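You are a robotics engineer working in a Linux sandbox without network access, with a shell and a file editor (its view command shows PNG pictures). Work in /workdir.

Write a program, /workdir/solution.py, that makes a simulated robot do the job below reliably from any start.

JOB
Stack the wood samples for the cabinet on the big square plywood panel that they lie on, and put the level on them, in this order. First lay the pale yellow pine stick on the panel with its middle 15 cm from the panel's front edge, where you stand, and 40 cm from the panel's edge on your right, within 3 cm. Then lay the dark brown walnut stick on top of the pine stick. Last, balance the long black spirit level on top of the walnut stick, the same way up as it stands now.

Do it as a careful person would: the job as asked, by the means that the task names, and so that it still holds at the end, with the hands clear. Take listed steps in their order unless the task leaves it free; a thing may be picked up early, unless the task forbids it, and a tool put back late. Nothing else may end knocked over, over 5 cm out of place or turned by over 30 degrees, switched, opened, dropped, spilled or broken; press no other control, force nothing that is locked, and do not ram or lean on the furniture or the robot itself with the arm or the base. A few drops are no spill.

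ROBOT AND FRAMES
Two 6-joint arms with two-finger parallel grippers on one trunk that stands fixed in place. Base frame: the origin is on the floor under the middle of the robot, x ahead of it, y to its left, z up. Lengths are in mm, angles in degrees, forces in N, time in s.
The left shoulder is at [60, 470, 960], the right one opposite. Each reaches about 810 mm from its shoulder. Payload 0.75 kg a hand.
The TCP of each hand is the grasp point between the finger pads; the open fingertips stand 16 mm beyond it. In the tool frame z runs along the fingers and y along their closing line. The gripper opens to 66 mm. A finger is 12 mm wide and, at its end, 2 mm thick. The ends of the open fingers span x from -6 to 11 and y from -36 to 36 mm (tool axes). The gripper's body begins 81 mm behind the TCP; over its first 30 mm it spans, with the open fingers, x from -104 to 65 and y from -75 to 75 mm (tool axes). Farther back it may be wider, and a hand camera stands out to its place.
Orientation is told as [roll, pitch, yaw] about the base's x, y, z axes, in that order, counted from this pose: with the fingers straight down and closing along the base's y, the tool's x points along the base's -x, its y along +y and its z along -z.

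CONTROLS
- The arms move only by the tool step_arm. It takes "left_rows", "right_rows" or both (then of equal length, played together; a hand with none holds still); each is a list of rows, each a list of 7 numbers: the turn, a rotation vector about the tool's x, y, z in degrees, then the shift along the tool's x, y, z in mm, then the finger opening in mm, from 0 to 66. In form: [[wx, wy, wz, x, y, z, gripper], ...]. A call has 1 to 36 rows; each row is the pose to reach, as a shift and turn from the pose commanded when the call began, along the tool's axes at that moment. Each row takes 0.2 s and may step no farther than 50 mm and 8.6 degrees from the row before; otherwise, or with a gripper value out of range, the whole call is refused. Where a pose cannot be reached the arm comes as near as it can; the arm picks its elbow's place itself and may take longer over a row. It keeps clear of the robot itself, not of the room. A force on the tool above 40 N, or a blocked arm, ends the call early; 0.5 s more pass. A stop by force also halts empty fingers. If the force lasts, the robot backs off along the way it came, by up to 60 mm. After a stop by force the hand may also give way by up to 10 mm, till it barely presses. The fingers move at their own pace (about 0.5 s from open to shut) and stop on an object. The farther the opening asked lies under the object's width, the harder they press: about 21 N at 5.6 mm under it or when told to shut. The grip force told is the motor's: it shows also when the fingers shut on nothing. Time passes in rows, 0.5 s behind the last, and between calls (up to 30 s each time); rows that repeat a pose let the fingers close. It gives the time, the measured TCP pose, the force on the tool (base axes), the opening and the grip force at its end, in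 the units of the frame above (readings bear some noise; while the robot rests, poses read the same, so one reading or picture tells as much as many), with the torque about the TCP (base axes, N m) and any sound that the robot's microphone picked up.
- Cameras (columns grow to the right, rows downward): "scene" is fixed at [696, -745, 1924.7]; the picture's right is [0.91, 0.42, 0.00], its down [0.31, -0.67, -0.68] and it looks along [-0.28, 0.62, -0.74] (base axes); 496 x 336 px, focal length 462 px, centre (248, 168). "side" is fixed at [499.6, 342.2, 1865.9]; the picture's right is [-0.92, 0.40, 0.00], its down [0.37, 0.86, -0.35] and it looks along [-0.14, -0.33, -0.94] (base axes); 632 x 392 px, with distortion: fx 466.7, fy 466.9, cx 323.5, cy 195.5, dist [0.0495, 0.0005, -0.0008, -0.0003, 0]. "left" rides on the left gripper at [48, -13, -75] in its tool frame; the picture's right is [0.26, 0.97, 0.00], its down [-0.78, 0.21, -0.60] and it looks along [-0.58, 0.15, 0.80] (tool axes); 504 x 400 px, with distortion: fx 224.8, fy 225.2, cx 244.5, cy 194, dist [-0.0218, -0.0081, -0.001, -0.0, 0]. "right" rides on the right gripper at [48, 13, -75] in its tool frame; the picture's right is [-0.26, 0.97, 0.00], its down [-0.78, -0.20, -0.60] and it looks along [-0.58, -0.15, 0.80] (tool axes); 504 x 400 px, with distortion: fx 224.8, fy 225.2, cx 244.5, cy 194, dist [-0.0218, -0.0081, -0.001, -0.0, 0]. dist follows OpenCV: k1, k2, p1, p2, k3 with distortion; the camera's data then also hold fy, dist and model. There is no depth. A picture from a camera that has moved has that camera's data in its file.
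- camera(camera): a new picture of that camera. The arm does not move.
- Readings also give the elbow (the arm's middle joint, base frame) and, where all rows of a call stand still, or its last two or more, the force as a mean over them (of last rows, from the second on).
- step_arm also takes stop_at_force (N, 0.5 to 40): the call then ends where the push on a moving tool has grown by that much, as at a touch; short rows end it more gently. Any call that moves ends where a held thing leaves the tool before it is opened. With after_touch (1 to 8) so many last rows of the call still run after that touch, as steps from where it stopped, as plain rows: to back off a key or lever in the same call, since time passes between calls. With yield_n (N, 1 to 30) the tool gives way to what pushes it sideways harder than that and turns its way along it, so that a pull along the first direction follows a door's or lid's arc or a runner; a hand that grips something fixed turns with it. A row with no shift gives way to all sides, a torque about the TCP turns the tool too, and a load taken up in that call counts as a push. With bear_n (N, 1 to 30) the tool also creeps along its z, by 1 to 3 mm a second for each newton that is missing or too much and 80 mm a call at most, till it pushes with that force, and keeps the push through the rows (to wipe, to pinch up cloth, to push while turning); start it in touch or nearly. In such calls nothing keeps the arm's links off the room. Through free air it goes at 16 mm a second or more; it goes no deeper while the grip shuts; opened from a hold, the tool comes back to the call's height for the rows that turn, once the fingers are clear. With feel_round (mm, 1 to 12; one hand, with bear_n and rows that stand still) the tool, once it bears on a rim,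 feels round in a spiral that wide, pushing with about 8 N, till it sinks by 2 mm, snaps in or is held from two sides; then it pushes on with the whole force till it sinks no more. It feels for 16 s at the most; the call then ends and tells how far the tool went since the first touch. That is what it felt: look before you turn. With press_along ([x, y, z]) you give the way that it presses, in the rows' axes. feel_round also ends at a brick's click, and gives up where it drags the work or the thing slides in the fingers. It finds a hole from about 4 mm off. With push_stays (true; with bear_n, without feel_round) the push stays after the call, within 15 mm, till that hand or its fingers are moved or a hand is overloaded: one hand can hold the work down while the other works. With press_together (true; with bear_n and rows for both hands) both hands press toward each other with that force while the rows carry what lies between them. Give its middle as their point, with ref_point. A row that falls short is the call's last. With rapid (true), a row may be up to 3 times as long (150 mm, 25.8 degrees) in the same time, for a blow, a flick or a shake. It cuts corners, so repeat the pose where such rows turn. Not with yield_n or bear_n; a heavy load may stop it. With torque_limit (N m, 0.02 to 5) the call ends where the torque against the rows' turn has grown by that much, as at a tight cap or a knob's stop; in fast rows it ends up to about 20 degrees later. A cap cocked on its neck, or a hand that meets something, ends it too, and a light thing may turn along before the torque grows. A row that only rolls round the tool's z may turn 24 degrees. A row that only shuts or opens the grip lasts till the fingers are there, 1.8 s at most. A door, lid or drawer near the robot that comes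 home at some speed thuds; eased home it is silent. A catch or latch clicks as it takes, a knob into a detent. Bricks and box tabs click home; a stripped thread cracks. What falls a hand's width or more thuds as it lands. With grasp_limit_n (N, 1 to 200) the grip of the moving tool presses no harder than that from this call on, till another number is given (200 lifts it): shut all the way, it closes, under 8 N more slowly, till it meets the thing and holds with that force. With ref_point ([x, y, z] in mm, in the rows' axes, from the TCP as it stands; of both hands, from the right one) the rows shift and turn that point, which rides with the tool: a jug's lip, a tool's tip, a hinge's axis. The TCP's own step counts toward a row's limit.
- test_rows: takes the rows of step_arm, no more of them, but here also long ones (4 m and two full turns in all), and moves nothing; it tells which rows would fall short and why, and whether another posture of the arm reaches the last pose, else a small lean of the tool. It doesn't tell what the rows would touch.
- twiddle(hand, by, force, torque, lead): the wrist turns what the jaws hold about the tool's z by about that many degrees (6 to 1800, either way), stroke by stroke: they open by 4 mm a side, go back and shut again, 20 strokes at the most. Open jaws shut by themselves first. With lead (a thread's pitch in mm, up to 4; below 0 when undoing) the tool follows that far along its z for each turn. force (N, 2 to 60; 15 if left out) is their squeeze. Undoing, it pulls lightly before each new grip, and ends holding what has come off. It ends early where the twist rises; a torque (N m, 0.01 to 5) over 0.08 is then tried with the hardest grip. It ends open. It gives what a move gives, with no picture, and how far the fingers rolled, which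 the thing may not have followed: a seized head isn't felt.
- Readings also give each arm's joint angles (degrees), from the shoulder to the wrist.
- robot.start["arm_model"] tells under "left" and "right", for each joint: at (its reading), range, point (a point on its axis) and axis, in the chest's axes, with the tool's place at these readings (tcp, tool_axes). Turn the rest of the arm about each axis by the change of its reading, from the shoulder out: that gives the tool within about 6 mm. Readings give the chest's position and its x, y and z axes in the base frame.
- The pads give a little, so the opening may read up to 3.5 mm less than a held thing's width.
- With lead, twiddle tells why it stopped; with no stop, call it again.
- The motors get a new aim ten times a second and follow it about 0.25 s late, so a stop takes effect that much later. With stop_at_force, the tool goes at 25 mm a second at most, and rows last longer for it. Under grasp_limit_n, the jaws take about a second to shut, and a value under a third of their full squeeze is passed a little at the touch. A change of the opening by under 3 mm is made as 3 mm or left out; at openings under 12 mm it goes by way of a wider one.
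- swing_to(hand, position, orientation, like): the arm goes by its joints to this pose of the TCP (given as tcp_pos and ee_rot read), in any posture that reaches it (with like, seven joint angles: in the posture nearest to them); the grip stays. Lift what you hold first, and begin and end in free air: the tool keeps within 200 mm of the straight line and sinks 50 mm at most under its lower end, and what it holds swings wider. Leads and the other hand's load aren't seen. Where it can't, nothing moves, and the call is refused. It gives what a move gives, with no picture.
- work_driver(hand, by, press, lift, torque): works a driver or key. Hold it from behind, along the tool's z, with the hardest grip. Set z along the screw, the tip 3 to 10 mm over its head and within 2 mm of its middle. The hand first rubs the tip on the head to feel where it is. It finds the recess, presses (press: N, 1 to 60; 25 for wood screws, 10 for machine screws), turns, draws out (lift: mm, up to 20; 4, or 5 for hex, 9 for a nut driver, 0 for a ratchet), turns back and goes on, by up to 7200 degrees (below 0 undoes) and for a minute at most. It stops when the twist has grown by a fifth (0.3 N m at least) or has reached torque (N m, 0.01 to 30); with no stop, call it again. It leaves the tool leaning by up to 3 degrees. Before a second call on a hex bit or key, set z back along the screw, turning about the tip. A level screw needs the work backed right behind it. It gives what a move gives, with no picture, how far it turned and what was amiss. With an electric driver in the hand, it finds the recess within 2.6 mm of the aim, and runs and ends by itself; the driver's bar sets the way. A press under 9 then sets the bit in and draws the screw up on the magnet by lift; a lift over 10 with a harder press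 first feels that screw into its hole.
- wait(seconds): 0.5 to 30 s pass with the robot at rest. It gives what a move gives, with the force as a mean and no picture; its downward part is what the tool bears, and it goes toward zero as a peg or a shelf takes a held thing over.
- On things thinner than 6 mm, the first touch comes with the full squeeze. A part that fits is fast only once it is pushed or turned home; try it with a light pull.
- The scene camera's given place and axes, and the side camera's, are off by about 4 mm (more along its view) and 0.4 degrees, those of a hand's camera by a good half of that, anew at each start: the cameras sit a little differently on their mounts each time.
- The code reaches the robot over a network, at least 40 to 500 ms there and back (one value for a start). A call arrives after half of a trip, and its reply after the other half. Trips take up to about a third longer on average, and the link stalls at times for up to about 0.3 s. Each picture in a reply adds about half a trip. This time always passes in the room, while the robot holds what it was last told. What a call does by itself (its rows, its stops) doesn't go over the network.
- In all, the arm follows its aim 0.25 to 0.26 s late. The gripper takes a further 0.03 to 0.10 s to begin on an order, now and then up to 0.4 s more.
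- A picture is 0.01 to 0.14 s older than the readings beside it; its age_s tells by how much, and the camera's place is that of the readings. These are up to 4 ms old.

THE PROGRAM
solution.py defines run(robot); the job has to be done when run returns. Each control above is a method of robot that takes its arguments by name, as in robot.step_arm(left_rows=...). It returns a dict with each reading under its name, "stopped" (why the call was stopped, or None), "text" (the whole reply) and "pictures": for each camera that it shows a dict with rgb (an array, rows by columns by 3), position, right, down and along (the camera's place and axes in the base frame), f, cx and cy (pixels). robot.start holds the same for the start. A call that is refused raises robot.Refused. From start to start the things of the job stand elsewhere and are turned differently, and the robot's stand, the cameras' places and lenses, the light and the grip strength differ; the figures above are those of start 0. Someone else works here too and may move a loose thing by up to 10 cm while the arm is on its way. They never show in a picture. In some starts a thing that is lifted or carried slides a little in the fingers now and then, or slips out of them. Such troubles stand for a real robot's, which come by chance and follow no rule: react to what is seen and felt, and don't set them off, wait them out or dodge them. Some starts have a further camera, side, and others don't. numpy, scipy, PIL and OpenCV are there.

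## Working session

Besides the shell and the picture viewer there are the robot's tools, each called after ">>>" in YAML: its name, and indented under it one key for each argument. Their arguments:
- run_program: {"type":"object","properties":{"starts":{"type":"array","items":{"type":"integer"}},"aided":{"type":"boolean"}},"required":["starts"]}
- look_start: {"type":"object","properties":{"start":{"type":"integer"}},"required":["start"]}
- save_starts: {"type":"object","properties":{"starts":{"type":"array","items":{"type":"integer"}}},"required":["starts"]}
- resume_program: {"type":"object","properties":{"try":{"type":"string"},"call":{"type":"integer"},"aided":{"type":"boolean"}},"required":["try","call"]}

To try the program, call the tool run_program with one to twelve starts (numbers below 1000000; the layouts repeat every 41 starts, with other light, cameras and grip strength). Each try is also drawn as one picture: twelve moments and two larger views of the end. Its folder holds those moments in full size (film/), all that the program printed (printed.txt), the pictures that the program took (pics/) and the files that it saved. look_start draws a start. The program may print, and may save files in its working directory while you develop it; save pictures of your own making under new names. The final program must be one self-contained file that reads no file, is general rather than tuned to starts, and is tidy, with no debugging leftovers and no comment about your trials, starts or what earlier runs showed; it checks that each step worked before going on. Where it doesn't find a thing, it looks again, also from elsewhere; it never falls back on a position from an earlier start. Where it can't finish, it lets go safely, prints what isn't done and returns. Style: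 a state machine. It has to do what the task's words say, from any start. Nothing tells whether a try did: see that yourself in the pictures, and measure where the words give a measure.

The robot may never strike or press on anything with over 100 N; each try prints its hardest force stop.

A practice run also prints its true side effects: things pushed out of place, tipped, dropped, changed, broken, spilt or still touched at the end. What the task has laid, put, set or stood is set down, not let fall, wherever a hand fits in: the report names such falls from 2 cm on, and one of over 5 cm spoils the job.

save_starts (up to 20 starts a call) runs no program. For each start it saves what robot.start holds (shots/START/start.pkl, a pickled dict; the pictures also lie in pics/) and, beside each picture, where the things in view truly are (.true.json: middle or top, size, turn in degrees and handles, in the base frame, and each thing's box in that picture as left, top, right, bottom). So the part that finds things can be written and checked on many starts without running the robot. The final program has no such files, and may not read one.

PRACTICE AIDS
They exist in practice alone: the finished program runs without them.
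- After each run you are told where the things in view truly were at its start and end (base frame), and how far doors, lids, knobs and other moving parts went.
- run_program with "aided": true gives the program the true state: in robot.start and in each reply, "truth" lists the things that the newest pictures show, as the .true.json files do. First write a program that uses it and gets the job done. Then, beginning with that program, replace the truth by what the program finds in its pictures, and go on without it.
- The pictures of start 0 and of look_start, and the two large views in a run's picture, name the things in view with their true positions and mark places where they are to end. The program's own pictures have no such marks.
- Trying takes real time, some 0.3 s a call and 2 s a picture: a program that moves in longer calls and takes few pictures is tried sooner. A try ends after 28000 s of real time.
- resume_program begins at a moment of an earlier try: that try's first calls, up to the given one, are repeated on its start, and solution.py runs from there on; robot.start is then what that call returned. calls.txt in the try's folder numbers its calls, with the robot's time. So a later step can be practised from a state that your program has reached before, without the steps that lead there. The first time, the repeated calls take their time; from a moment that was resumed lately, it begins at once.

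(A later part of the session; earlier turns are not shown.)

```bash
cd /workdir; sed -n 1,420p solution.py
```

```text
"""Stack the pine stick, the walnut stick and the spirit level on the plywood panel.

Lengths are in mm and angles in degrees.  Poses are 4x4 matrices in the base frame.  A thing's
own x runs along its length and its z points up.
"""
import contextlib
import functools
import heapq
import itertools
from dataclasses import dataclass
from enum import Enum, auto

import cv2
import numpy as np
from scipy.spatial.transform import Rotation

ORDER = ("pine", "walnut", "level")
SIZES = {"pine": (170.0, 39.0, 46.0), "walnut": (204.0, 32.0, 30.5), "level": (472.0, 24.0, 46.0)}
PANEL_SIDE = 1525.0
PANEL_TOP = 932.0
GOAL_ON_PANEL = (150.0, 400.0)  # from the front edge, from the right edge
HANDS = ("left", "right")
FULL_OPENING = 66.0

UP = np.array([0.0, 0.0, 1.0])
FINGERS_DOWN = np.diag([-1.0, 1.0, -1.0])
END_FOR_END = np.diag([-1.0, -1.0, 1.0, 1.0])


# ---------------------------------------------------------------- geometry

def turn(vector):
    return Rotation.from_rotvec(vector, degrees=True).as_matrix()


def turn_of(matrix):
    return Rotation.from_matrix(matrix).as_rotvec(degrees=True)


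def make_pose(position, axes=None):
    pose = np.eye(4)
    pose[:3, 3] = position
    if axes is not None:
        pose[:3, :3] = axes
    return pose


def flat_pose(x, y, z, yaw):
    """An upright pose, or many if arrays are given."""
    x, y, z, yaw = np.broadcast_arrays(x, y, z, np.radians(yaw))
    poses = np.zeros(x.shape + (4, 4))
    poses[..., 0, 0] = poses[..., 1, 1] = np.cos(yaw)
    poses[..., 1, 0], poses[..., 0, 1] = np.sin(yaw), -np.sin(yaw)
    poses[..., 2, 2] = poses[..., 3, 3] = 1.0
    poses[..., :3, 3] = np.stack([x, y, z], -1)
    return poses


def inverse(pose):
    return make_pose(-pose[:3, :3].T @ pose[:3, 3], pose[:3, :3].T)


def carry(pose, points):
    """Points given in the axes of a pose, or of each of many poses, in the base frame."""
    if pose.ndim == 2:
        return points @ pose[:3, :3].T + pose[:3, 3]
    return points @ pose[..., :3, :3].swapaxes(-1, -2) + pose[..., None, :3, 3]


def nudged(pose, change):
    """The pose shifted by change[:3] and turned about its own origin by change[3:]."""
    return make_pose(pose[:3, 3] + change[:3], turn(change[3:]) @ pose[:3, :3])


def raised(pose, height):
    return make_pose(pose[:3, 3] + height * UP, pose[:3, :3])


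def at_height(pose, z):
    return raised(pose, z - pose[2, 3])


def change_between(start, end):
    return np.r_[end[:3, 3] - start[:3, 3], turn_of(end[:3, :3] @ start[:3, :3].T)]


def yaw_of(pose):
    return np.degrees(np.arctan2(pose[..., 1, 0], pose[..., 0, 0]))


def wrap(angle, period=360.0):
    return (angle + period / 2) % period - period / 2


def ramp(value, zero, one):
    return np.clip((value - zero) / (one - zero), 0.0, 1.0)


def split(path, most):
    """A path in stretches of about equal length, each of so many poses at the most."""
    return np.array_split(path, -(-len(path) // most))


def box_corners(low, high):
    return np.array(list(itertools.product(*zip(low, high))), float)


@dataclass(eq=False)
class Thing:
    name: str
    size: np.ndarray
    pose: np.ndarray

    @property
    def middle(self):
        return self.pose[:3, 3]

    @property
    def top(self):
        return self.corners()[:, 2].max()

    @property
    def bottom(self):
        return self.corners()[:, 2].min()

    @property
    def toppled(self):
        """Whether this is the level, lying on its side.  Its vial then looks along its y."""
        return self.name == "level" and self.size[1] > self.size[2]

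    def corners(self):
        return carry(self.pose, box_corners(-self.size / 2, self.size / 2))

    def at(self, pose):
        return Thing(self.name, self.size, pose)

    def underside(self, margin=0.0):
        """Points all over the underside, widened by a margin, in the thing's own axes."""
        length, width = self.size[:2] / 2 + margin
        along = np.linspace(-length, length, int(length / 12) + 1)
        across = (-width, 0.0, width) if margin else (-width, width)
        return np.array(list(itertools.product(along, across, (-self.size[2] / 2,))))

    def offset_on(self, other):
        """The middle's place in the other thing's axes, counted from the middle of its top."""
        return carry(inverse(other.pose), self.middle) - UP * (other.size[2] + self.size[2]) / 2

    def cuts_into(self, other):
        core = carry(inverse(other.pose) @ self.pose, self.underside(-6.0) * (1, 1, 0))
        return np.all(np.abs(core) < other.size / 2, 1).any()

    def lies_on(self, other):
        along, across, height = self.offset_on(other)
        return abs(along) < other.size[0] / 2 and abs(across) < other.size[1] / 2 + 3 and abs(height) < 8


# ---------------------------------------------------------------- pictures

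def finger_corners(side, opening):
    """Corners of a hull round one finger, in tool axes."""
    rings = ((17, -3, 8, 0, 3), (-55, -36, 22, 7, 32), (-80, -42, 26, 7, 34))
    return np.vstack([box_corners((x0, side * (opening / 2 + y0), z), (x1, side * (opening / 2 + y1), z))
                      for z, x0, x1, y0, y1 in rings])


def sample(image, pixels):
    """Bilinear values of an image at pixels of any shape (..., 2)."""
    flat = np.ascontiguousarray(pixels, np.float32).reshape(-1, 2)
    padded = np.zeros((-(-max(len(flat), 1) // 1024) * 1024, 2), np.float32)
    padded[:len(flat)] = flat
    values = cv2.remap(image, padded.reshape(-1, 1024, 2), None, cv2.INTER_LINEAR,
                       borderMode=cv2.BORDER_REPLICATE)
    return values.reshape((-1,) + image.shape[2:])[:len(flat)].reshape(pixels.shape[:-1] + image.shape[2:])


def camera_pose(picture):
    axes = np.array([picture["right"], picture["down"], picture["along"]]).T
    return make_pose(picture["position"], Rotation.from_matrix(axes).as_matrix())


class View:
    """A picture, its colour classes, and the pose of the mount that its camera rides on.

    The mount of a hand camera is the tool; a fixed camera is its own mount.
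    """

    def __init__(self, name, picture, on_mount):
        self.name = name
        self.rgb = picture["rgb"].astype(np.float32)
        self.focal = np.array([picture["f"], picture.get("fy", picture["f"])])
        self.centre = np.array([picture["cx"], picture["cy"]]) - 0.5
        self.dist = np.asarray(picture.get("dist", np.zeros(5)), float)
        self.on_mount = on_mount
        self.told = camera_pose(picture) @ inverse(on_mount)
        self.mount = self.told
        self.clear = np.ones(self.rgb.shape[:2], np.float32)
        self.white = None  # the colour of the bare panel
        self.classes = {}

    @property
    def camera(self):
        return self.mount @ self.on_mount

    def project(self, points, camera=None):
        """Pixels of points; those that the lens cannot take in get a pixel far outside."""
        local = carry(np.linalg.inv(self.camera if camera is None else camera), points)
        depth = np.maximum(local[..., 2], 1e-3)
        x, y = local[..., 0] / depth, local[..., 1] / depth
        valid = (local[..., 2] > 5) & (x * x + y * y < 3.2)
        x, y = x * valid, y * valid
        k1, k2, p1, p2, k3 = self.dist
        r2 = x * x + y * y
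        scale = 1 + r2 * (k1 + r2 * (k2 + r2 * k3))
        bent = np.stack([x * scale + 2 * p1 * x * y + p2 * (r2 + 2 * x * x),
                         y * scale + p1 * (r2 + 2 * y * y) + 2 * p2 * x * y], -1)
        return np.where(valid[..., None], bent * self.focal + self.centre, -1e4)

    def shows(self, pixels, border=3):
        height, width = self.clear.shape
        inside = ((pixels >= border) & (pixels < (width - border, height - border))).all(-1)
        return inside & (sample(self.clear, pixels) > 0.5)

    def hide(self, corners, margin):
        """Mark the picture of a convex part of the robot as hidden."""
        mix = np.linspace(0, 1, 9)[:, None, None, None]
        pixels = self.project(mix * corners[:, None] + (1 - mix) * corners[None]).reshape(-1, 2)
        pixels = pixels[pixels[:, 0] > -1e3]
        if len(pixels) > 2:
            hull = cv2.convexHull(np.round(pixels).astype(np.int32))
            cv2.fillConvexPoly(self.clear, hull, 0)
            cv2.polylines(self.clear, [hull], True, 0, 2 * margin + 1)

    def fill_patches(self):
        """Take light spots within a small patch of something else for part of it, not for bare panel."""
        other = ((self.classes["panel"] < 0.4) & (self.clear > 0)).astype(np.uint8)
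        for contour in cv2.findContours(other, cv2.RETR_LIST, cv2.CHAIN_APPROX_SIMPLE)[0]:
            if max(cv2.boundingRect(contour)[2:]) < 70:
                cv2.fillConvexPoly(self.classes["panel"], cv2.convexHull(contour), 0)

    def classify(self, things, last_white):
        """Sort the pixels by their colour relative to the bare panel's, which cancels the light."""
        smooth = cv2.GaussianBlur(self.rgb, (0, 0), 0.8) + 2
        ground = np.stack(np.meshgrid(np.arange(260, 700, 8), np.arange(-700, 700, 8), PANEL_TOP), -1).reshape(-1, 3)
        for thing in things:
            ground = ground[~blocked(self.camera[:3, 3], ground, thing)]
        pixels = self.project(ground)
        colours = np.vstack([sample(smooth, pixels[self.shows(pixels)]), np.tile(last_white, (20, 1))])
        colours = colours[colours[:, 1] > 0.65 * np.percentile(colours[:, 1], 90)]
        blueness = np.log(colours[:, 2] / colours[:, 0])
        self.white = np.median(colours[blueness > np.percentile(blueness, 80) - 0.08], 0)
        red, light, blue = np.moveaxis(np.log(smooth / self.white), -1, 0)
        red, blue = red - light, blue - light
        vial = ramp(-red, 0.03, 0.09) * ramp(-blue, 0.12, 0.3) * ramp(light, -1.0, -0.7)
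        grey = ramp(np.abs(red), 0.15, 0.08) * ramp(blue, -0.25, -0.12) * ramp(light, -0.3, -0.5)
        no_shadow = ramp(4 * (blue - red) - light, 0.55, 0.9)  # the level is darker than a shadow, or bluer
        self.classes = {
            "pine": ramp(-blue, 0.24, 0.33) * ramp(red, 0.0, 0.05) * ramp(red + 0.5 * blue, 0.06, 0.0)
            * ramp(light, -2.2, -1.8),
            "walnut": ramp(red, 0.08, 0.16) * ramp(red + 0.5 * blue, 0.03, 0.1) * ramp(light, -0.35, -0.6),
            "level": np.maximum(grey * no_shadow, vial),
            "vial": vial,
            "panel": ramp(light, -0.75, -0.45) * ramp(blue, -0.17, -0.09) * ramp(red, 0.13, 0.07),
        }
        self.classes["bare"] = self.classes["panel"] * ramp(light, -0.4, -0.25)
        self.classes = {name: value.astype(np.float32) for name, value in self.classes.items()}


# ---------------------------------------------------------------- outlines

def outline_edges(thing, eye):
    """The edges that bound a thing as seen from the eye, as (start, end, a point inside)."""
    if thing.name == "panel":
        corner, back, left = carry(thing.pose, np.array([[0, 0, 0], [330, 0, 0], [0, PANEL_SIDE, 0.0]]))
        inside = carry(thing.pose, np.array([40.0, 40.0, 0.0])) - corner
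        return [(corner, back, inside), (corner, left, inside)]
    half = thing.size / 2
    local_eye = carry(inverse(thing.pose), eye)
    edges = []
    for along in range(3):
        a, b = (along + 1) % 3, (along + 2) % 3
        for sign_a, sign_b in itertools.product((-1, 1), repeat=2):
            if (sign_a * local_eye[a] > half[a]) != (sign_b * local_eye[b] > half[b]):
                ends = np.zeros((2, 3))
                ends[:, along] = -half[along], half[along]
                ends[:, a], ends[:, b] = sign_a * half[a], sign_b * half[b]
                inward = -thing.pose[:3, :3] @ ends.mean(0)
                edges.append((*carry(thing.pose, ends), inward))
    return edges


def blocked(eye, points, thing):
    """Which lines of sight from the eye to the points pass through the thing."""
    into = inverse(thing.pose)
    start = carry(into, eye)
    rays = carry(into, points) - start
    rays[np.abs(rays) < 1e-9] = 1e-9
    hits = (np.array([[[-1.0]], [[1.0]]]) * (thing.size / 2 + 1.0) - start) / rays
    enter, leave = hits.min(0).max(-1), hits.max(0).min(-1)
    return (enter < leave) & (leave > 0) & (enter < 0.995)


def seen_against(eye, points, panel):
    """Which lines of sight from the eye through the points end on the panel."""
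    rays = points - eye
    hits = eye + rays * (PANEL_TOP - eye[2]) / np.minimum(rays[:, 2:], -1e-3)
    on_panel = carry(inverse(panel.pose), hits)[:, :2]
    return np.all((on_panel > 0) & (on_panel < PANEL_SIDE), 1)


def outline(view, thing, others, spacing=4.0):
    """Visible points on a thing's outline: where they are, their pixels, outward normals and worth.

    A normal's length is the unit in which its edge is sought: a pixel, or more close to the lens.
    """
    eye = view.camera[:3, 3]
    found = [np.zeros((0, 8))]
    for start, end, inward in outline_edges(thing, eye):
        length = np.linalg.norm(end - start)
        points = np.linspace(start, end, int(length / 1.5))
        pixels = view.project(points)
        tangents = view.project(points + (end - start) / length) - pixels
        speeds = np.linalg.norm(tangents, axis=1)
        usable = view.shows(pixels) & (speeds > 0.02) & (speeds < 50)
        units = np.clip(0.6 * view.focal[0] / np.linalg.norm(points - eye, axis=1), 1.0, 4.0)
        run = np.cumsum(1.5 * np.where(usable, speeds, 0) / units)
        step = spacing * (2.5 if thing.name == "panel" else 1.0)
        keep = usable & (np.diff(np.floor(run / step), prepend=0) > 0) & (run > 2) & (run < run[-1] - 2)
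        points, pixels, tangents = points[keep], pixels[keep], tangents[keep] / speeds[keep, None]
        normals = tangents[:, ::-1] * (1, -1) * units[keep, None]
        towards = view.project(points + inward / np.linalg.norm(inward)) - pixels
        normals *= -np.sign((normals * towards).sum(1))[:, None]
        # The level's shadow, which falls toward the robot, may be as dark as the level itself.
        shaded = thing.name == "level" and inward[0] > 0.25 * np.linalg.norm(inward[:2])
        found.append(np.c_[points, pixels, normals, np.full(len(points), 0.1 if shaded else 1.0)])
    found = np.vstack(found)
    pixel_size = np.linalg.norm(found[:, :3] - eye, axis=1, keepdims=True) / view.focal[0]
    inside = found[:, :3] - 2.5 * pixel_size * found[:, 5:7] @ view.camera[:3, :2].T
    for other in others:
        if other.name not in (thing.name, "panel"):
            free = ~blocked(eye, found[:, :3], other) & ~blocked(eye, inside, other)
            found, inside = found[free], inside[free]
        elif other.name == "panel" and thing.name == "level":
            found[~seen_against(eye, found[:, :3], other), 7] = 0.1  # the floor is as dark, too
    return np.split(found, [3, 5, 7], 1)


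def class_step(view, name, pixels, normals):
    """How clearly the thing's colour ends at these pixels (-1 to 1)."""
    depths = np.array([1.5, 3.0])[:, None] * normals[..., None, :]
    inner = sample(view.classes[name], pixels[..., None, :] - depths).mean(-1)
    outer = sample(view.classes[name], pixels[..., None, :] + depths).mean(-1)
    return inner - outer


def find_edges(view, name, pixels, normals, reach):
    """For each outline point, the offset along its normal of the real edge, and its weight."""
    offsets = np.arange(-reach, reach + 0.1, 0.5)
    line = pixels[:, None] + offsets[:, None] * normals[:, None]
    normal = normals[:, None]
    rows = np.arange(len(pixels))
    nearness = np.exp(-0.5 * (offsets / reach) ** 2)
    seen = view.shows(line, 2) & view.shows(line + 2 * normal, 0) & view.shows(line - 2 * normal, 0)
    step = class_step(view, name, line, normal) * seen
    if reach > 4:
        best = (step * nearness).argmax(1)
        return offsets[best], ramp(step[rows, best], 0.3, 0.7)
    along = normal[..., ::-1] * (1, -1)
    change = sum(sample(view.rgb, line + shift * along + 0.75 * normal)
                 - sample(view.rgb, line + shift * along - 0.75 * normal) for shift in (-1.3, 0, 1.3))
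    strength = np.linalg.norm(change / (3 * view.white), axis=-1) * seen
    best = np.clip((strength * nearness * (step > 0.15)).argmax(1), 1, len(offsets) - 2)
    before, peak, after = (strength[rows, best + k] for k in (-1, 0, 1))
    fine = np.clip(0.25 * (after - before) / np.maximum(2 * peak - before - after, 1e-4), -0.5, 0.5)
    return offsets[best] + fine, ramp(step[rows, best], 0.15, 0.5) * ramp(peak, 0.04, 0.12)


def on_back(level, along, across=0.0):
    """Points along the level's face that bears the vial, so far off its middle line."""
    sideways, outward = np.eye(3)[[2, 1] if level.toppled else [1, 2]]
    return carry(level.pose, np.outer(along, (1, 0, 0)) + across * sideways + outward * (level.size / 2 + 1))


def find_vial(view, level):
    """The vial marks the level's middle: its offset along the level, told like that of an edge point."""
    along = np.arange(-60.0, 61.0, 1.0)
    points = on_back(level, along)
    pixels = view.project(points)
    vial = along[sample(view.classes["vial"], pixels) > 0.3]
    offset = vial.mean() if len(vial) else 0.0
    whole = 34 < len(vial) < 53 and view.shows(pixels[np.abs(along - offset) < 26]).all()
    found = (points[60], pixels[60], pixels[64] - pixels[60], offset / 4, 2.0)
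    return [np.array([value])[:int(whole)] for value in found]


def measure(view, thing, others, reach):
    """Points of a thing, their pixels and normals, how far off they are found, and their weights."""
    points, pixels, normals, worth = outline(view, thing, others)
    offsets, weights = find_edges(view, thing.name, pixels, normals, reach)
    found = [points, pixels, normals, offsets, weights * worth[:, 0]]
    return [np.concatenate(pair) for pair in zip(found, find_vial(view, thing))] if thing.name == "level" else found


def edge_rows(view, points, pixels, normals, pivot):
    """How the points' offsets along their normals change with a shift and a turn about the pivot."""
    slopes = np.stack([((view.project(points + 0.1 * axis) - pixels) * normals).sum(1) * 10
                       for axis in np.eye(3)], 1) / (normals ** 2).sum(1, keepdims=True)
    return np.hstack([slopes, np.radians(np.cross(points - pivot, slopes))])


def spread(shift, angle, axes=np.eye(3)):
    """Information matrix of a pose that is known to within these deviations along the axes."""
    both = np.kron(np.eye(2), axes)
    return both @ np.diag(1 / np.r_[np.broadcast_to(shift, 3), np.broadcast_to(angle, 3)] ** 2) @ both.T


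def fit(views, things, priors, reaches=(12, 9, 6, 3, 3, 2.5), grips=()):
    """Move the things and the camera mounts till the outlines lie on the edges in the pictures.

    priors maps each name to (pose, information).  A grip (hand, thing, pose in the tool,
    information) ties a held thing to the mount of that hand's camera.
```

View /workdir/runs/040_start182/film.png

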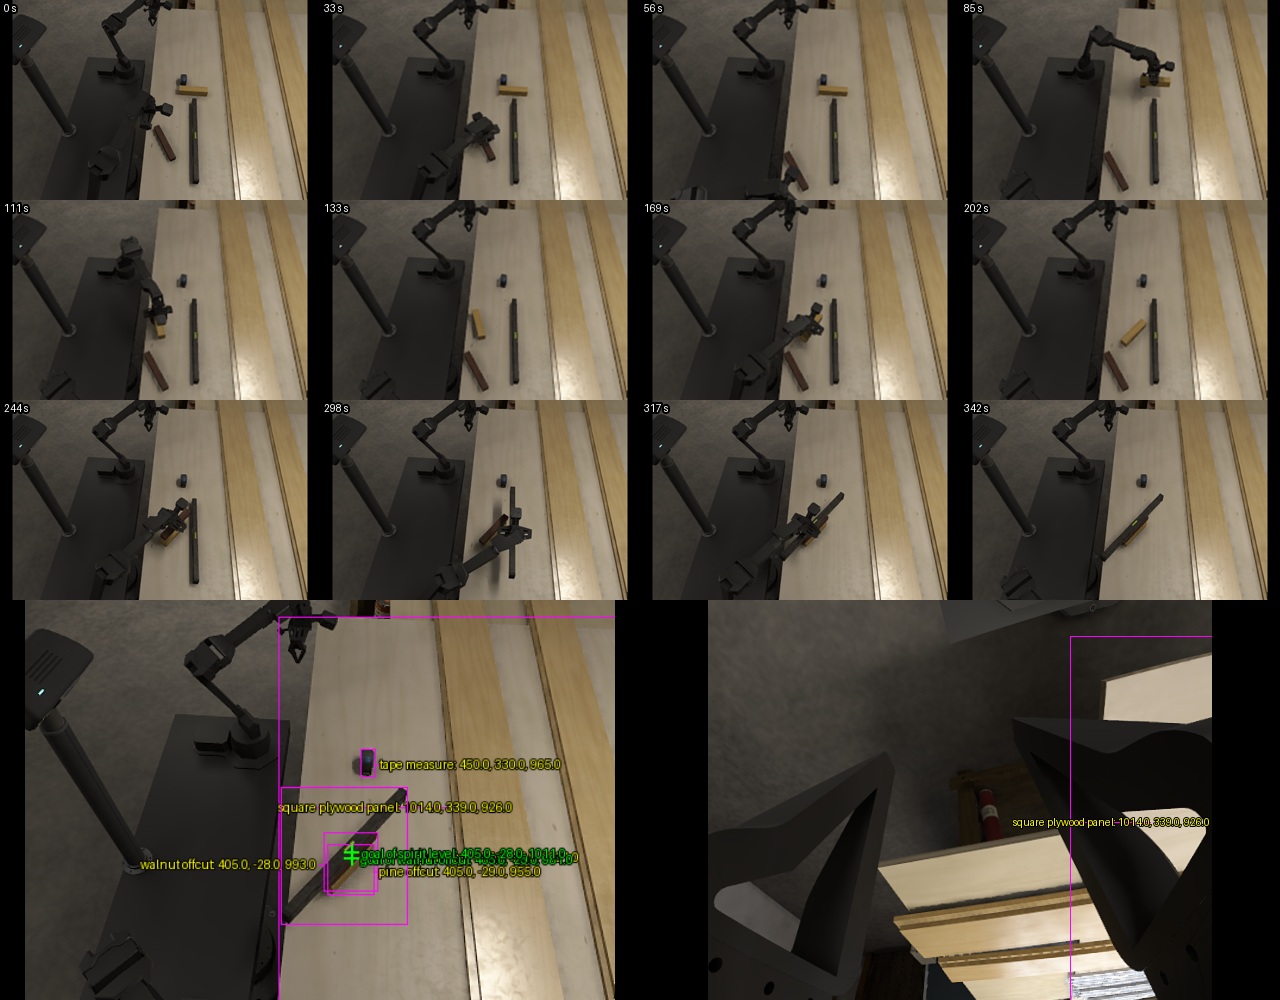

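>>> run_program:
  starts: [188,189,190,191,192,193,194,195,196,197,198,199]

```text
start 188: the program ran to its end; ended at 271 s after 205 calls; force stops 0; side effects: none; picture: runs/041_start188/film.png
truly, at the start (base frame, mm): pine offcut middle [462.0, 93.0, 955.0], turned -90.0 degrees; square plywood panel middle [1064.0, 289.0, 926.0], turned -89.0 degrees; walnut offcut middle [577.0, -265.0, 947.0], turned 25.0 degrees; spirit level middle [506.0, -64.0, 955.0], turned -24.0 degrees; tape measure middle [500.0, 280.0, 965.0], turned -90.0 degrees
truly, at the end (base frame, mm): pine offcut middle [456.0, -78.0, 955.0], turned 109.0 degrees; square plywood panel middle [1064.0, 289.0, 926.0], turned -89.0 degrees; walnut offcut middle [455.0, -78.0, 993.0], turned 19.0 degrees; spirit level middle [455.0, -77.0, 1031.0], turned 19.0 degrees

start 189: the program ran to its end; ended at 246 s after 165 calls; force stops 0; side effects: none; picture: runs/041_start189/film.png
truly, at the start (base frame, mm): pine offcut middle [321.0, 44.0, 955.0], turned -90.0 degrees; square plywood panel middle [1014.0, 289.0, 926.0], turned -89.0 degrees; walnut offcut middle [372.0, -189.0, 947.0], turned 4.0 degrees; spirit level middle [580.0, -57.0, 955.0], turned 100.0 degrees; tape measure middle [450.0, 280.0, 965.0], turned -90.0 degrees
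truly, at the end (base frame, mm): pine offcut middle [406.0, -79.0, 955.0], turned -59.0 degrees; square plywood panel middle [1014.0, 289.0, 926.0], turned -89.0 degrees; walnut offcut middle [407.0, -77.0, 993.0], turned 31.0 degrees; spirit level middle [408.0, -76.0, 1031.0], turned 32.0 degrees; tape measure middle [450.0, 280.0, 965.0], turned -90.0 degrees

start 190: the program ran to its end; ended at 194 s after 143 calls; force stops 0; side effects: none; picture: runs/041_start190/film.png
truly, at the start (base frame, mm): pine offcut middle [322.0, -146.0, 955.0], turned -90.0 degrees; square plywood panel middle [1014.0, -61.0, 926.0], turned -89.0 degrees; walnut offcut middle [411.0, -642.0, 947.0], turned -76.0 degrees; spirit level middle [538.0, -479.0, 955.0], turned -88.0 degrees; tape measure middle [450.0, -70.0, 965.0], turned -90.0 degrees
truly, at the end (base frame, mm): pine offcut middle [403.0, -432.0, 955.0], turned -60.0 degrees; square plywood panel middle [1014.0, -61.0, 926.0], turned -89.0 degrees; walnut offcut middle [402.0, -431.0, 993.0], turned -150.0 degrees; spirit level middle [401.0, -432.0, 1031.0], turned -149.0 degrees

start 191: the program ran to its end; ended at 224 s after 173 calls; force stops 0; side effects: none; picture: runs/041_start191/film.png
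truly, at the start (base frame, mm): pine offcut middle [391.0, 67.0, 955.0], turned -90.0 degrees; square plywood panel middle [1014.0, 289.0, 926.0], turned -89.0 degrees; walnut offcut middle [332.0, -175.0, 947.0], turned -78.0 degrees; spirit level middle [572.0, 16.0, 955.0], turned 96.0 degrees; tape measure middle [450.0, 280.0, 965.0], turned -90.0 degrees
truly, at the end (base frame, mm): pine offcut middle [403.0, -84.0, 955.0], turned -170.0 degrees; square plywood panel middle [1014.0, 289.0, 926.0], turned -89.0 degrees; walnut offcut middle [403.0, -84.0, 993.0], turned -79.0 degrees; spirit level middle [401.0, -83.0, 1031.0], turned 101.0 degrees; tape measure middle [450.0, 280.0, 965.0], turned -90.0 degrees

start 192: the program ran to its end; ended at 270 s after 208 calls; force stops 0; side effects: none; picture: runs/041_start192/film.png
truly, at the start (base frame, mm): pine offcut middle [364.0, 154.0, 955.0], turned -90.0 degrees; square plywood panel middle [1064.0, 389.0, 926.0], turned -89.0 degrees; walnut offcut middle [473.0, -56.0, 947.0], turned -163.0 degrees; spirit level middle [638.0, -9.0, 955.0], turned -93.0 degrees; tape measure middle [500.0, 380.0, 965.0], turned -90.0 degrees
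truly, at the end (base frame, mm): pine offcut middle [454.0, 19.0, 955.0], turned -140.0 degrees; square plywood panel middle [1064.0, 389.0, 926.0], turned -89.0 degrees; walnut offcut middle [456.0, 18.0, 993.0], turned -50.0 degrees; spirit level middle [453.0, 15.0, 1031.0], turned -50.0 degrees; tape measure middle [500.0, 380.0, 965.0], turned -90.0 degrees

start 193: the program ran to its end; ended at 326 s after 201 calls; force stops 0; side effects: none; picture: runs/041_start193/film.png
truly, at the start (base frame, mm): pine offcut middle [510.0, 149.0, 955.0], turned -90.0 degrees; square plywood panel middle [1064.0, 339.0, 926.0], turned -89.0 degrees; walnut offcut middle [454.0, -248.0, 947.0], turned 177.0 degrees; spirit level middle [474.0, -46.0, 955.0], turned -2.0 degrees; tape measure middle [500.0, 330.0, 965.0], turned -90.0 degrees
truly, at the end (base frame, mm): pine offcut middle [454.0, -28.0, 955.0], turned 129.0 degrees; square plywood panel middle [1064.0, 339.0, 926.0], turned -89.0 degrees; walnut offcut middle [454.0, -26.0, 993.0], turned -140.0 degrees; spirit level middle [453.0, -25.0, 1031.0], turned 40.0 degrees; tape measure middle [500.0, 330.0, 965.0], turned -90.0 degrees

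start 194: the program ran to its end; ended at 372 s after 249 calls; force stops 0; side effects: none; picture: runs/041_start194/film.png
truly, at the start (base frame, mm): pine offcut middle [392.0, 244.0, 955.0], turned -90.0 degrees; square plywood panel middle [1014.0, 339.0, 926.0], turned -89.0 degrees; walnut offcut middle [437.0, -182.0, 947.0], turned 113.0 degrees; spirit level middle [550.0, -20.0, 955.0], turned -90.0 degrees; tape measure middle [450.0, 330.0, 965.0], turned -90.0 degrees
truly, at the end (base frame, mm): pine offcut middle [406.0, -28.0, 955.0], turned 119.0 degrees; square plywood panel middle [1014.0, 339.0, 926.0], turned -89.0 degrees; walnut offcut middle [409.0, -27.0, 993.0], turned 29.0 degrees; spirit level middle [410.0, -27.0, 1031.0], turned -151.0 degrees; tape measure middle [450.0, 330.0, 965.0], turned -90.0 degrees

start 195: the program ran to its end; ended at 215 s after 193 calls; force stops 0; side effects: none; picture: runs/041_start195/film.png
truly, at the start (base frame, mm): pine offcut middle [402.0, 307.0, 955.0], turned -90.0 degrees; square plywood panel middle [1064.0, 389.0, 926.0], turned -89.0 degrees; walnut offcut middle [400.0, -116.0, 947.0], turned -5.0 degrees; spirit level middle [521.0, 108.0, 955.0], turned 41.0 degrees; tape measure middle [500.0, 380.0, 965.0], turned -90.0 degrees
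truly, at the end (base frame, mm): pine offcut middle [449.0, 14.0, 955.0], turned 180.0 degrees; square plywood panel middle [1064.0, 389.0, 926.0], turned -89.0 degrees; walnut offcut middle [449.0, 16.0, 993.0], turned 90.0 degrees; spirit level middle [449.0, 14.0, 1031.0], turned -90.0 degrees; tape measure middle [500.0, 380.0, 965.0], turned -90.0 degrees

start 196: the program ran to its end; ended at 218 s after 175 calls; force stops 0; side effects: none; picture: runs/041_start196/film.png
truly, at the start (base frame, mm): pine offcut middle [403.0, 259.0, 955.0], turned -90.0 degrees; square plywood panel middle [1014.0, 339.0, 926.0], turned -89.0 degrees; walnut offcut middle [364.0, -219.0, 947.0], turned 145.0 degrees; spirit level middle [589.0, -72.0, 955.0], turned -74.0 degrees; tape measure middle [450.0, 330.0, 965.0], turned -90.0 degrees
truly, at the end (base frame, mm): pine offcut middle [406.0, -32.0, 955.0], turned 179.0 degrees; square plywood panel middle [1014.0, 339.0, 926.0], turned -89.0 degrees; walnut offcut middle [407.0, -31.0, 993.0], turned 90.0 degrees; spirit level middle [408.0, -30.0, 1031.0], turned -89.0 degrees; tape measure middle [450.0, 330.0, 965.0], turned -90.0 degrees

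start 197: the program ran to its end; ended at 282 s after 242 calls; force stops 0; side effects: none; picture: runs/041_start197/film.png
truly, at the start (base frame, mm): pine offcut middle [357.0, 128.0, 955.0], turned -90.0 degrees; square plywood panel middle [1014.0, 239.0, 926.0], turned -89.0 degrees; walnut offcut middle [406.0, -175.0, 947.0], turned -14.0 degrees; spirit level middle [601.0, -164.0, 955.0], turned 107.0 degrees; tape measure middle [450.0, 230.0, 965.0], turned -90.0 degrees
truly, at the end (base frame, mm): pine offcut middle [406.0, -132.0, 955.0], turned 129.0 degrees; square plywood panel middle [1014.0, 239.0, 926.0], turned -89.0 degrees; walnut offcut middle [405.0, -130.0, 993.0], turned 39.0 degrees; spirit level middle [404.0, -132.0, 1031.0], turned 37.0 degrees

start 198: the program ran to its end; ended at 277 s after 206 calls; force stops 0; side effects: none; picture: runs/041_start198/film.png
truly, at the start (base frame, mm): pine offcut middle [464.0, 262.0, 955.0], turned -90.0 degrees; square plywood panel middle [1014.0, 339.0, 926.0], turned -89.0 degrees; walnut offcut middle [358.0, -196.0, 947.0], turned 117.0 degrees; spirit level middle [550.0, -20.0, 955.0], turned -90.0 degrees; tape measure middle [450.0, 330.0, 965.0], turned -90.0 degrees
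truly, at the end (base frame, mm): pine offcut middle [400.0, -32.0, 955.0], turned -40.0 degrees; square plywood panel middle [1014.0, 339.0, 926.0], turned -89.0 degrees; walnut offcut middle [402.0, -31.0, 993.0], turned 50.0 degrees; spirit level middle [402.0, -32.0, 1031.0], turned -130.0 degrees; tape measure middle [450.0, 330.0, 965.0], turned -90.0 degrees

start 199: the program ran to its end; ended at 275 s after 220 calls; force stops 0; side effects: none; picture: runs/041_start199/film.png
truly, at the start (base frame, mm): pine offcut middle [368.0, 63.0, 955.0], turned -90.0 degrees; square plywood panel middle [1064.0, 289.0, 926.0], turned -89.0 degrees; walnut offcut middle [519.0, -141.0, 947.0], turned 65.0 degrees; spirit level middle [643.0, -77.0, 955.0], turned 85.0 degrees; tape measure middle [500.0, 280.0, 965.0], turned -90.0 degrees
truly, at the end (base frame, mm): pine offcut middle [458.0, -80.0, 955.0], turned 141.0 degrees; square plywood panel middle [1064.0, 289.0, 926.0], turned -89.0 degrees; walnut offcut middle [458.0, -80.0, 993.0], turned 52.0 degrees; spirit level middle [459.0, -79.0, 1031.0], turned 52.0 degrees
```

>>> run_program:
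  starts: [200,201,202,203,204,205,206,207,208,209,210,211]

```text
start 200: the program ran to its end; ended at 456 s after 323 calls; force stops 0; side effects: none; picture: runs/042_start200/film.png
truly, at the start (base frame, mm): pine offcut middle [517.0, 88.0, 955.0], turned -90.0 degrees; square plywood panel middle [1114.0, 239.0, 926.0], turned -89.0 degrees; walnut offcut middle [427.0, -179.0, 947.0], turned 129.0 degrees; spirit level middle [650.0, -120.0, 955.0], turned -90.0 degrees
truly, at the end (base frame, mm): pine offcut middle [507.0, -128.0, 955.0], turned 130.0 degrees; square plywood panel middle [1114.0, 239.0, 926.0], turned -89.0 degrees; walnut offcut middle [507.0, -128.0, 993.0], turned -140.0 degrees; spirit level middle [508.0, -128.0, 1031.0], turned -141.0 degrees

start 201: the program ran to its end; ended at 346 s after 217 calls; force stops 0; side effects: none; picture: runs/042_start201/film.png
truly, at the start (base frame, mm): pine offcut middle [404.0, 122.0, 955.0], turned -90.0 degrees; square plywood panel middle [1064.0, 289.0, 926.0], turned -89.0 degrees; walnut offcut middle [375.0, -229.0, 947.0], turned 72.0 degrees; spirit level middle [629.0, -4.0, 955.0], turned 77.0 degrees; tape measure middle [500.0, 280.0, 965.0], turned -90.0 degrees
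truly, at the end (base frame, mm): pine offcut middle [455.0, -78.0, 955.0], turned 99.0 degrees; square plywood panel middle [1064.0, 289.0, 926.0], turned -89.0 degrees; walnut offcut middle [450.0, -73.0, 993.0], turned 9.0 degrees; spirit level middle [451.0, -73.0, 1031.0], turned 8.0 degrees

start 202: the program ran to its end; ended at 185 s after 167 calls; force stops 0; side effects: none; picture: runs/042_start202/film.png
truly, at the start (base frame, mm): pine offcut middle [381.0, 249.0, 955.0], turned -90.0 degrees; square plywood panel middle [1014.0, 389.0, 926.0], turned -89.0 degrees; walnut offcut middle [440.0, -192.0, 947.0], turned -133.0 degrees; spirit level middle [605.0, -19.0, 955.0], turned 88.0 degrees; tape measure middle [450.0, 380.0, 965.0], turned -90.0 degrees
truly, at the end (base frame, mm): pine offcut middle [406.0, 18.0, 955.0], turned -179.0 degrees; square plywood panel middle [1014.0, 389.0, 926.0], turned -89.0 degrees; walnut offcut middle [408.0, 21.0, 993.0], turned -89.0 degrees; spirit level middle [408.0, 22.0, 1031.0], turned 91.0 degrees; tape measure middle [450.0, 380.0, 965.0], turned -90.0 degrees

start 203: the program ran to its end; ended at 258 s after 213 calls; force stops 0; side effects: none; picture: runs/042_start203/film.png
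truly, at the start (base frame, mm): pine offcut middle [369.0, 250.0, 955.0], turned -90.0 degrees; square plywood panel middle [1064.0, 389.0, 926.0], turned -89.0 degrees; walnut offcut middle [374.0, -200.0, 947.0], turned 58.0 degrees; spirit level middle [515.0, 63.0, 955.0], turned 37.0 degrees; tape measure middle [500.0, 380.0, 965.0], turned -90.0 degrees
truly, at the end (base frame, mm): pine offcut middle [456.0, 18.0, 955.0], turned -139.0 degrees; square plywood panel middle [1064.0, 389.0, 926.0], turned -89.0 degrees; walnut offcut middle [456.0, 14.0, 993.0], turned 132.0 degrees; spirit level middle [453.0, 14.0, 1031.0], turned -48.0 degrees; tape measure middle [500.0, 380.0, 965.0], turned -90.0 degrees

start 204: the program ran to its end; ended at 190 s after 177 calls; force stops 0; side effects: none; picture: runs/042_start204/film.png
truly, at the start (base frame, mm): pine offcut middle [436.0, 205.0, 955.0], turned -90.0 degrees; square plywood panel middle [1014.0, 389.0, 926.0], turned -89.0 degrees; walnut offcut middle [327.0, -144.0, 947.0], turned -27.0 degrees; spirit level middle [584.0, 8.0, 955.0], turned 95.0 degrees; tape measure middle [450.0, 380.0, 965.0], turned -90.0 degrees
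truly, at the end (base frame, mm): pine offcut middle [401.0, 16.0, 955.0], turned 180.0 degrees; square plywood panel middle [1014.0, 389.0, 926.0], turned -89.0 degrees; walnut offcut middle [401.0, 17.0, 993.0], turned -90.0 degrees; spirit level middle [402.0, 14.0, 1031.0], turned 89.0 degrees; tape measure middle [450.0, 380.0, 965.0], turned -90.0 degrees

start 205: the program ran to its end; ended at 184 s after 158 calls; force stops 0; side effects: none; picture: runs/042_start205/film.png
truly, at the start (base frame, mm): pine offcut middle [397.0, 200.0, 955.0], turned -90.0 degrees; square plywood panel middle [1014.0, 439.0, 926.0], turned -89.0 degrees; walnut offcut middle [367.0, -26.0, 947.0], turned -175.0 degrees; spirit level middle [594.0, 38.0, 955.0], turned -82.0 degrees; tape measure middle [450.0, 430.0, 965.0], turned -90.0 degrees
truly, at the end (base frame, mm): pine offcut middle [404.0, 67.0, 955.0], turned -110.0 degrees; square plywood panel middle [1014.0, 439.0, 926.0], turned -89.0 degrees; walnut offcut middle [407.0, 66.0, 993.0], turned 160.0 degrees; spirit level middle [407.0, 64.0, 1031.0], turned -21.0 degrees; tape measure middle [450.0, 430.0, 965.0], turned -90.0 degrees

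start 206: the program ran to its end; ended at 238 s after 166 calls; force stops 0; side effects: none; picture: runs/042_start206/film.png
truly, at the start (base frame, mm): pine offcut middle [356.0, 210.0, 955.0], turned -90.0 degrees; square plywood panel middle [1014.0, 339.0, 926.0], turned -89.0 degrees; walnut offcut middle [380.0, -168.0, 947.0], turned -124.0 degrees; spirit level middle [521.0, -123.0, 955.0], turned 99.0 degrees; tape measure middle [450.0, 330.0, 965.0], turned -90.0 degrees
truly, at the end (base frame, mm): pine offcut middle [408.0, -31.0, 955.0], turned 180.0 degrees; square plywood panel middle [1014.0, 339.0, 926.0], turned -89.0 degrees; walnut offcut middle [406.0, -30.0, 993.0], turned -89.0 degrees; spirit level middle [405.0, -27.0, 1031.0], turned 91.0 degrees; tape measure middle [450.0, 330.0, 965.0], turned -90.0 degrees

start 207: the program ran to its end; ended at 277 s after 214 calls; force stops 0; side effects: none; picture: runs/042_start207/film.png
truly, at the start (base frame, mm): pine offcut middle [551.0, 207.0, 955.0], turned -90.0 degrees; square plywood panel middle [1064.0, 289.0, 926.0], turned -89.0 degrees; walnut offcut middle [468.0, -207.0, 947.0], turned 158.0 degrees; spirit level middle [626.0, -91.0, 955.0], turned 82.0 degrees
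truly, at the end (base frame, mm): pine offcut middle [455.0, -83.0, 955.0], turned -60.0 degrees; square plywood panel middle [1064.0, 289.0, 926.0], turned -89.0 degrees; walnut offcut middle [455.0, -82.0, 993.0], turned -149.0 degrees; spirit level middle [455.0, -83.0, 1031.0], turned 31.0 degrees

start 208: the program ran to its end; ended at 227 s after 169 calls; force stops 0; side effects: none; picture: runs/042_start208/film.png
truly, at the start (base frame, mm): pine offcut middle [413.0, 81.0, 955.0], turned -90.0 degrees; square plywood panel middle [1014.0, 339.0, 926.0], turned -89.0 degrees; walnut offcut middle [390.0, -252.0, 947.0], turned -60.0 degrees; spirit level middle [550.0, 67.0, 955.0], turned -97.0 degrees; tape measure middle [450.0, 330.0, 965.0], turned -90.0 degrees
truly, at the end (base frame, mm): pine offcut middle [405.0, -32.0, 955.0], turned 179.0 degrees; square plywood panel middle [1014.0, 339.0, 926.0], turned -89.0 degrees; walnut offcut middle [408.0, -31.0, 993.0], turned -91.0 degrees; spirit level middle [406.0, -29.0, 1031.0], turned -91.0 degrees; tape measure middle [450.0, 330.0, 965.0], turned -90.0 degrees

start 209: the program ran to its end; ended at 269 s after 201 calls; force stops 0; side effects: none; picture: runs/042_start209/film.png
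truly, at the start (base frame, mm): pine offcut middle [366.0, 268.0, 955.0], turned -90.0 degrees; square plywood panel middle [1014.0, 389.0, 926.0], turned -89.0 degrees; walnut offcut middle [366.0, -68.0, 947.0], turned 55.0 degrees; spirit level middle [561.0, -84.0, 955.0], turned 95.0 degrees; tape measure middle [450.0, 380.0, 965.0], turned -90.0 degrees
truly, at the end (base frame, mm): pine offcut middle [405.0, 19.0, 955.0], turned -140.0 degrees; square plywood panel middle [1014.0, 389.0, 926.0], turned -89.0 degrees; walnut offcut middle [405.0, 16.0, 993.0], turned 130.0 degrees; spirit level middle [404.0, 14.0, 1031.0], turned 131.0 degrees; tape measure middle [450.0, 380.0, 965.0], turned -90.0 degrees

start 210: the program ran to its end; ended at 241 s after 174 calls; force stops 0; side effects: none; picture: runs/042_start210/film.png
truly, at the start (base frame, mm): pine offcut middle [424.0, 113.0, 955.0], turned -90.0 degrees; square plywood panel middle [1014.0, 339.0, 926.0], turned -89.0 degrees; walnut offcut middle [324.0, -111.0, 947.0], turned 134.0 degrees; spirit level middle [550.0, -20.0, 955.0], turned -90.0 degrees; tape measure middle [450.0, 330.0, 965.0], turned -90.0 degrees
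truly, at the end (base frame, mm): pine offcut middle [404.0, -33.0, 955.0], turned -180.0 degrees; square plywood panel middle [1014.0, 339.0, 926.0], turned -89.0 degrees; walnut offcut middle [405.0, -32.0, 993.0], turned 90.0 degrees; spirit level middle [403.0, -32.0, 1031.0], turned -90.0 degrees; tape measure middle [450.0, 330.0, 965.0], turned -90.0 degrees

start 211: the program ran to its end; ended at 280 s after 239 calls; force stops 0; side effects: none; picture: runs/042_start211/film.png
truly, at the start (base frame, mm): pine offcut middle [529.0, 195.0, 955.0], turned -90.0 degrees; square plywood panel middle [1114.0, 339.0, 926.0], turned -89.0 degrees; walnut offcut middle [490.0, -250.0, 947.0], turned 164.0 degrees; spirit level middle [553.0, 23.0, 955.0], turned -169.0 degrees
truly, at the end (base frame, mm): pine offcut middle [504.0, -33.0, 955.0], turned 120.0 degrees; square plywood panel middle [1114.0, 339.0, 926.0], turned -89.0 degrees; walnut offcut middle [503.0, -34.0, 993.0], turned -150.0 degrees; spirit level middle [504.0, -36.0, 1031.0], turned -150.0 degrees
```

```bash
cd /workdir; for d in runs/041_* runs/042_*; do echo "$d: $(wc -c < $d/printed.txt) $(head -c 300 $d/printed.txt)"; done; head -30 runs/041_start194/calls.txt
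```

```text
runs/041_start188: 0 
runs/041_start189: 0 
runs/041_start190: 0 
runs/041_start191: 0 
runs/041_start192: 0 
runs/041_start193: 0 
runs/041_start194: 0 
runs/041_start195: 0 
runs/041_start196: 0 
runs/041_start197: 0 
runs/041_start198: 0 
runs/041_start199: 0 
runs/042_start200: 0 
runs/042_start201: 0 
runs/042_start202: 0 
runs/042_start203: 0 
runs/042_start204: 0 
runs/042_start205: 0 
runs/042_start206: 0 
runs/042_start207: 0 
runs/042_start208: 0 
runs/042_start209: 0 
runs/042_start210: 0 
runs/042_start211: 0 
1 2.4 s step_arm
2 4.6 s step_arm
3 8.1 s step_arm
4 8.4 s camera
5 8.9 s camera
6 14.7 s step_arm
7 16.2 s step_arm
8 16.5 s camera
9 17.0 s camera
10 17.5 s camera
11 19.7 s step_arm
12 20.0 s camera
13 21.6 s step_arm
14 23.0 s step_arm
15 24.8 s step_arm
16 26.6 s step_arm
17 27.9 s step_arm
18 29.6 s step_arm
19 31.5 s step_arm
20 33.5 s step_arm
21 35.5 s step_arm
22 37.4 s step_arm
23 39.2 s step_arm
24 41.1 s step_arm
25 43.1 s step_arm
26 45.1 s step_arm
27 47.1 s step_arm
28 48.8 s step_arm
29 50.7 s step_arm
30 52.5 s step_arm
```

```bash
cd /workdir; cat tr.sh; sed -n 1,60p replay.py; cut -d' ' -f4- runs/04[012]_*/calls.txt | sort | uniq -c | sort -rn | head; ls runs/042_start200/pics | head -20; ls runs/042_start200/pics | wc -l
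```

```text
#!/bin/bash
# tr.sh RUN from to : compact trace
sed -n $2,$3p runs/$1/trace.txt | sed -E 's/ sd \[[^]]*\]//; s/ (w|p|l)\([-0-9,|.]*\)//g; s/ 0\.[0-9]s//; s/stopped in row.*hand\)://; s/ +/ /g' | cut -c1-${4:-170}
import sys,pickle
from dev import *
np.set_printoptions(precision=1,suppress=True,linewidth=200)
class Replayer:
    def __init__(s,log,n,cams=None):
        s.start=dict(log[0][2]); s.log=log; s.n=n
        if cams: s.start['pictures']={k:v for k,v in s.start['pictures'].items() if k in cams or k in HANDS}
    def camera(s,camera):
        for name,k,r in s.log[s.n:]:
            if name!='camera': break
            if k['camera']==camera: s.last=r; return r
        raise KeyError(camera)
_cache={}
def loaded(run):
    if run not in _cache:
        _cache.clear(); _cache[run]=(pickle.load(open(f'runs/{run}/log.pkl','rb')),pickle.load(open(f'runs/{run}/snaps.pkl','rb')))
    return _cache[run]
def true_things(log,n):
    known={}
    for i,(name,k,r) in enumerate(log):
        if i>=n and name!='camera': break
        if 'truth' in r: known.update({t['name']:t for t in r['truth']})
    return truth_things(known) if known else None
def restore(run,i):
    log,snaps=loaded(run); name,n,a,k,S=snaps[i]
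    cams=eval(open(f'runs/{run}/trace.txt').readline()[8:])
    b=Body(Replayer(log,n,cams)); w=World(b)
    w.things={nm:Thing(nm,sz.copy(),p.copy()) for nm,(sz,p) in S['things'].items()}
    w.panel=None if S['panel'] is None else Thing('panel',np.zeros(3),S['panel'].copy()); w.corner_seen=S['corner_seen']; w.mounts=dict(S['mounts'])
    for h,d in S['arms'].items():
        for kk,v in d.items(): setattr(b.arms[h],kk,w.things.get(v) if kk=='held' else v)
    w.views=[]; take=w.take
    def take2(names):
        v=take(names); w.views=v; w.clears=[x.clear.copy() for x in v]; w.cls=[{k:c.copy() for k,c in x.classes.items()} for x in v]; return v
    w.take=take2
    a=[b.arms.get(x,w.things.get(x)) if isinstance(x,str) else x for x in a]
    def go():
        r=getattr(w,name)(*a,**k)
        for v,c,cl in zip(w.views,w.clears,w.cls): v.clear=c; v.classes=cl
        return r
    return w,go,true_things(log,n),name
def crop(view,im,things,scale,pad=30):
    if view.name in HANDS: return cv2.resize(im,None,fx=1.25/scale,fy=1.25/scale,interpolation=cv2.INTER_AREA)
    px=np.vstack([view.project(t.corners()) for t in things if t.name!='panel']); px=px[px[:,0]>-1e3]
    if not len(px): return im
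    lo=np.maximum((px.min(0)-pad)*scale,0).astype(int); hi=((px.max(0)+pad)*scale).astype(int)
    im=im[lo[1]:hi[1],lo[0]:hi[0]]
    f=min(1,630/max(im.shape[1],1),500/max(im.shape[0],1))
    return cv2.resize(im,None,fx=f,fy=f,interpolation=cv2.INTER_AREA) if im.size else np.zeros((5,5,3),np.uint8)
def show(run,idx,use_truth=False,cls=True):
    ims=[];n=0
    for i in idx:
        w,go,T,name=restore(run,i); r=go()
        if use_truth: w.things={k:v for k,v in T.items() if k!='panel'}
        print(i,name,r,{n:(t.middle,round(float(yaw_of(t.pose)),1)) for n,t in w.things.items()})
        for nme,t in w.things.items():
            print('   ',nme,[(v.name,agreement(v,t,w.everything()).round().tolist(),vacated(v,t,w.everything())) for v in w.views])
        th=w.everything(); ref=list(w.things.values()) or list(T.values())
        for c in ((False,True) if cls else (False,)):
            row=[crop(v,draw(v,th,3,c),ref,3) for v in w.views]; ims+=row+[np.zeros((5,5,3),np.uint8)]*(3-len(row))
   4732 step_arm
   2600 camera
000_left.json
000_left.png
000_right.json
000_right.png
000_scene.json
000_scene.png
000_side.json
000_side.png
003_scene.json
003_scene.png
004_side.json
004_side.png
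009_right.json
009_right.png
010_scene.json
010_scene.png
011_side.json
011_side.png
013_right.json
013_right.png
222
```

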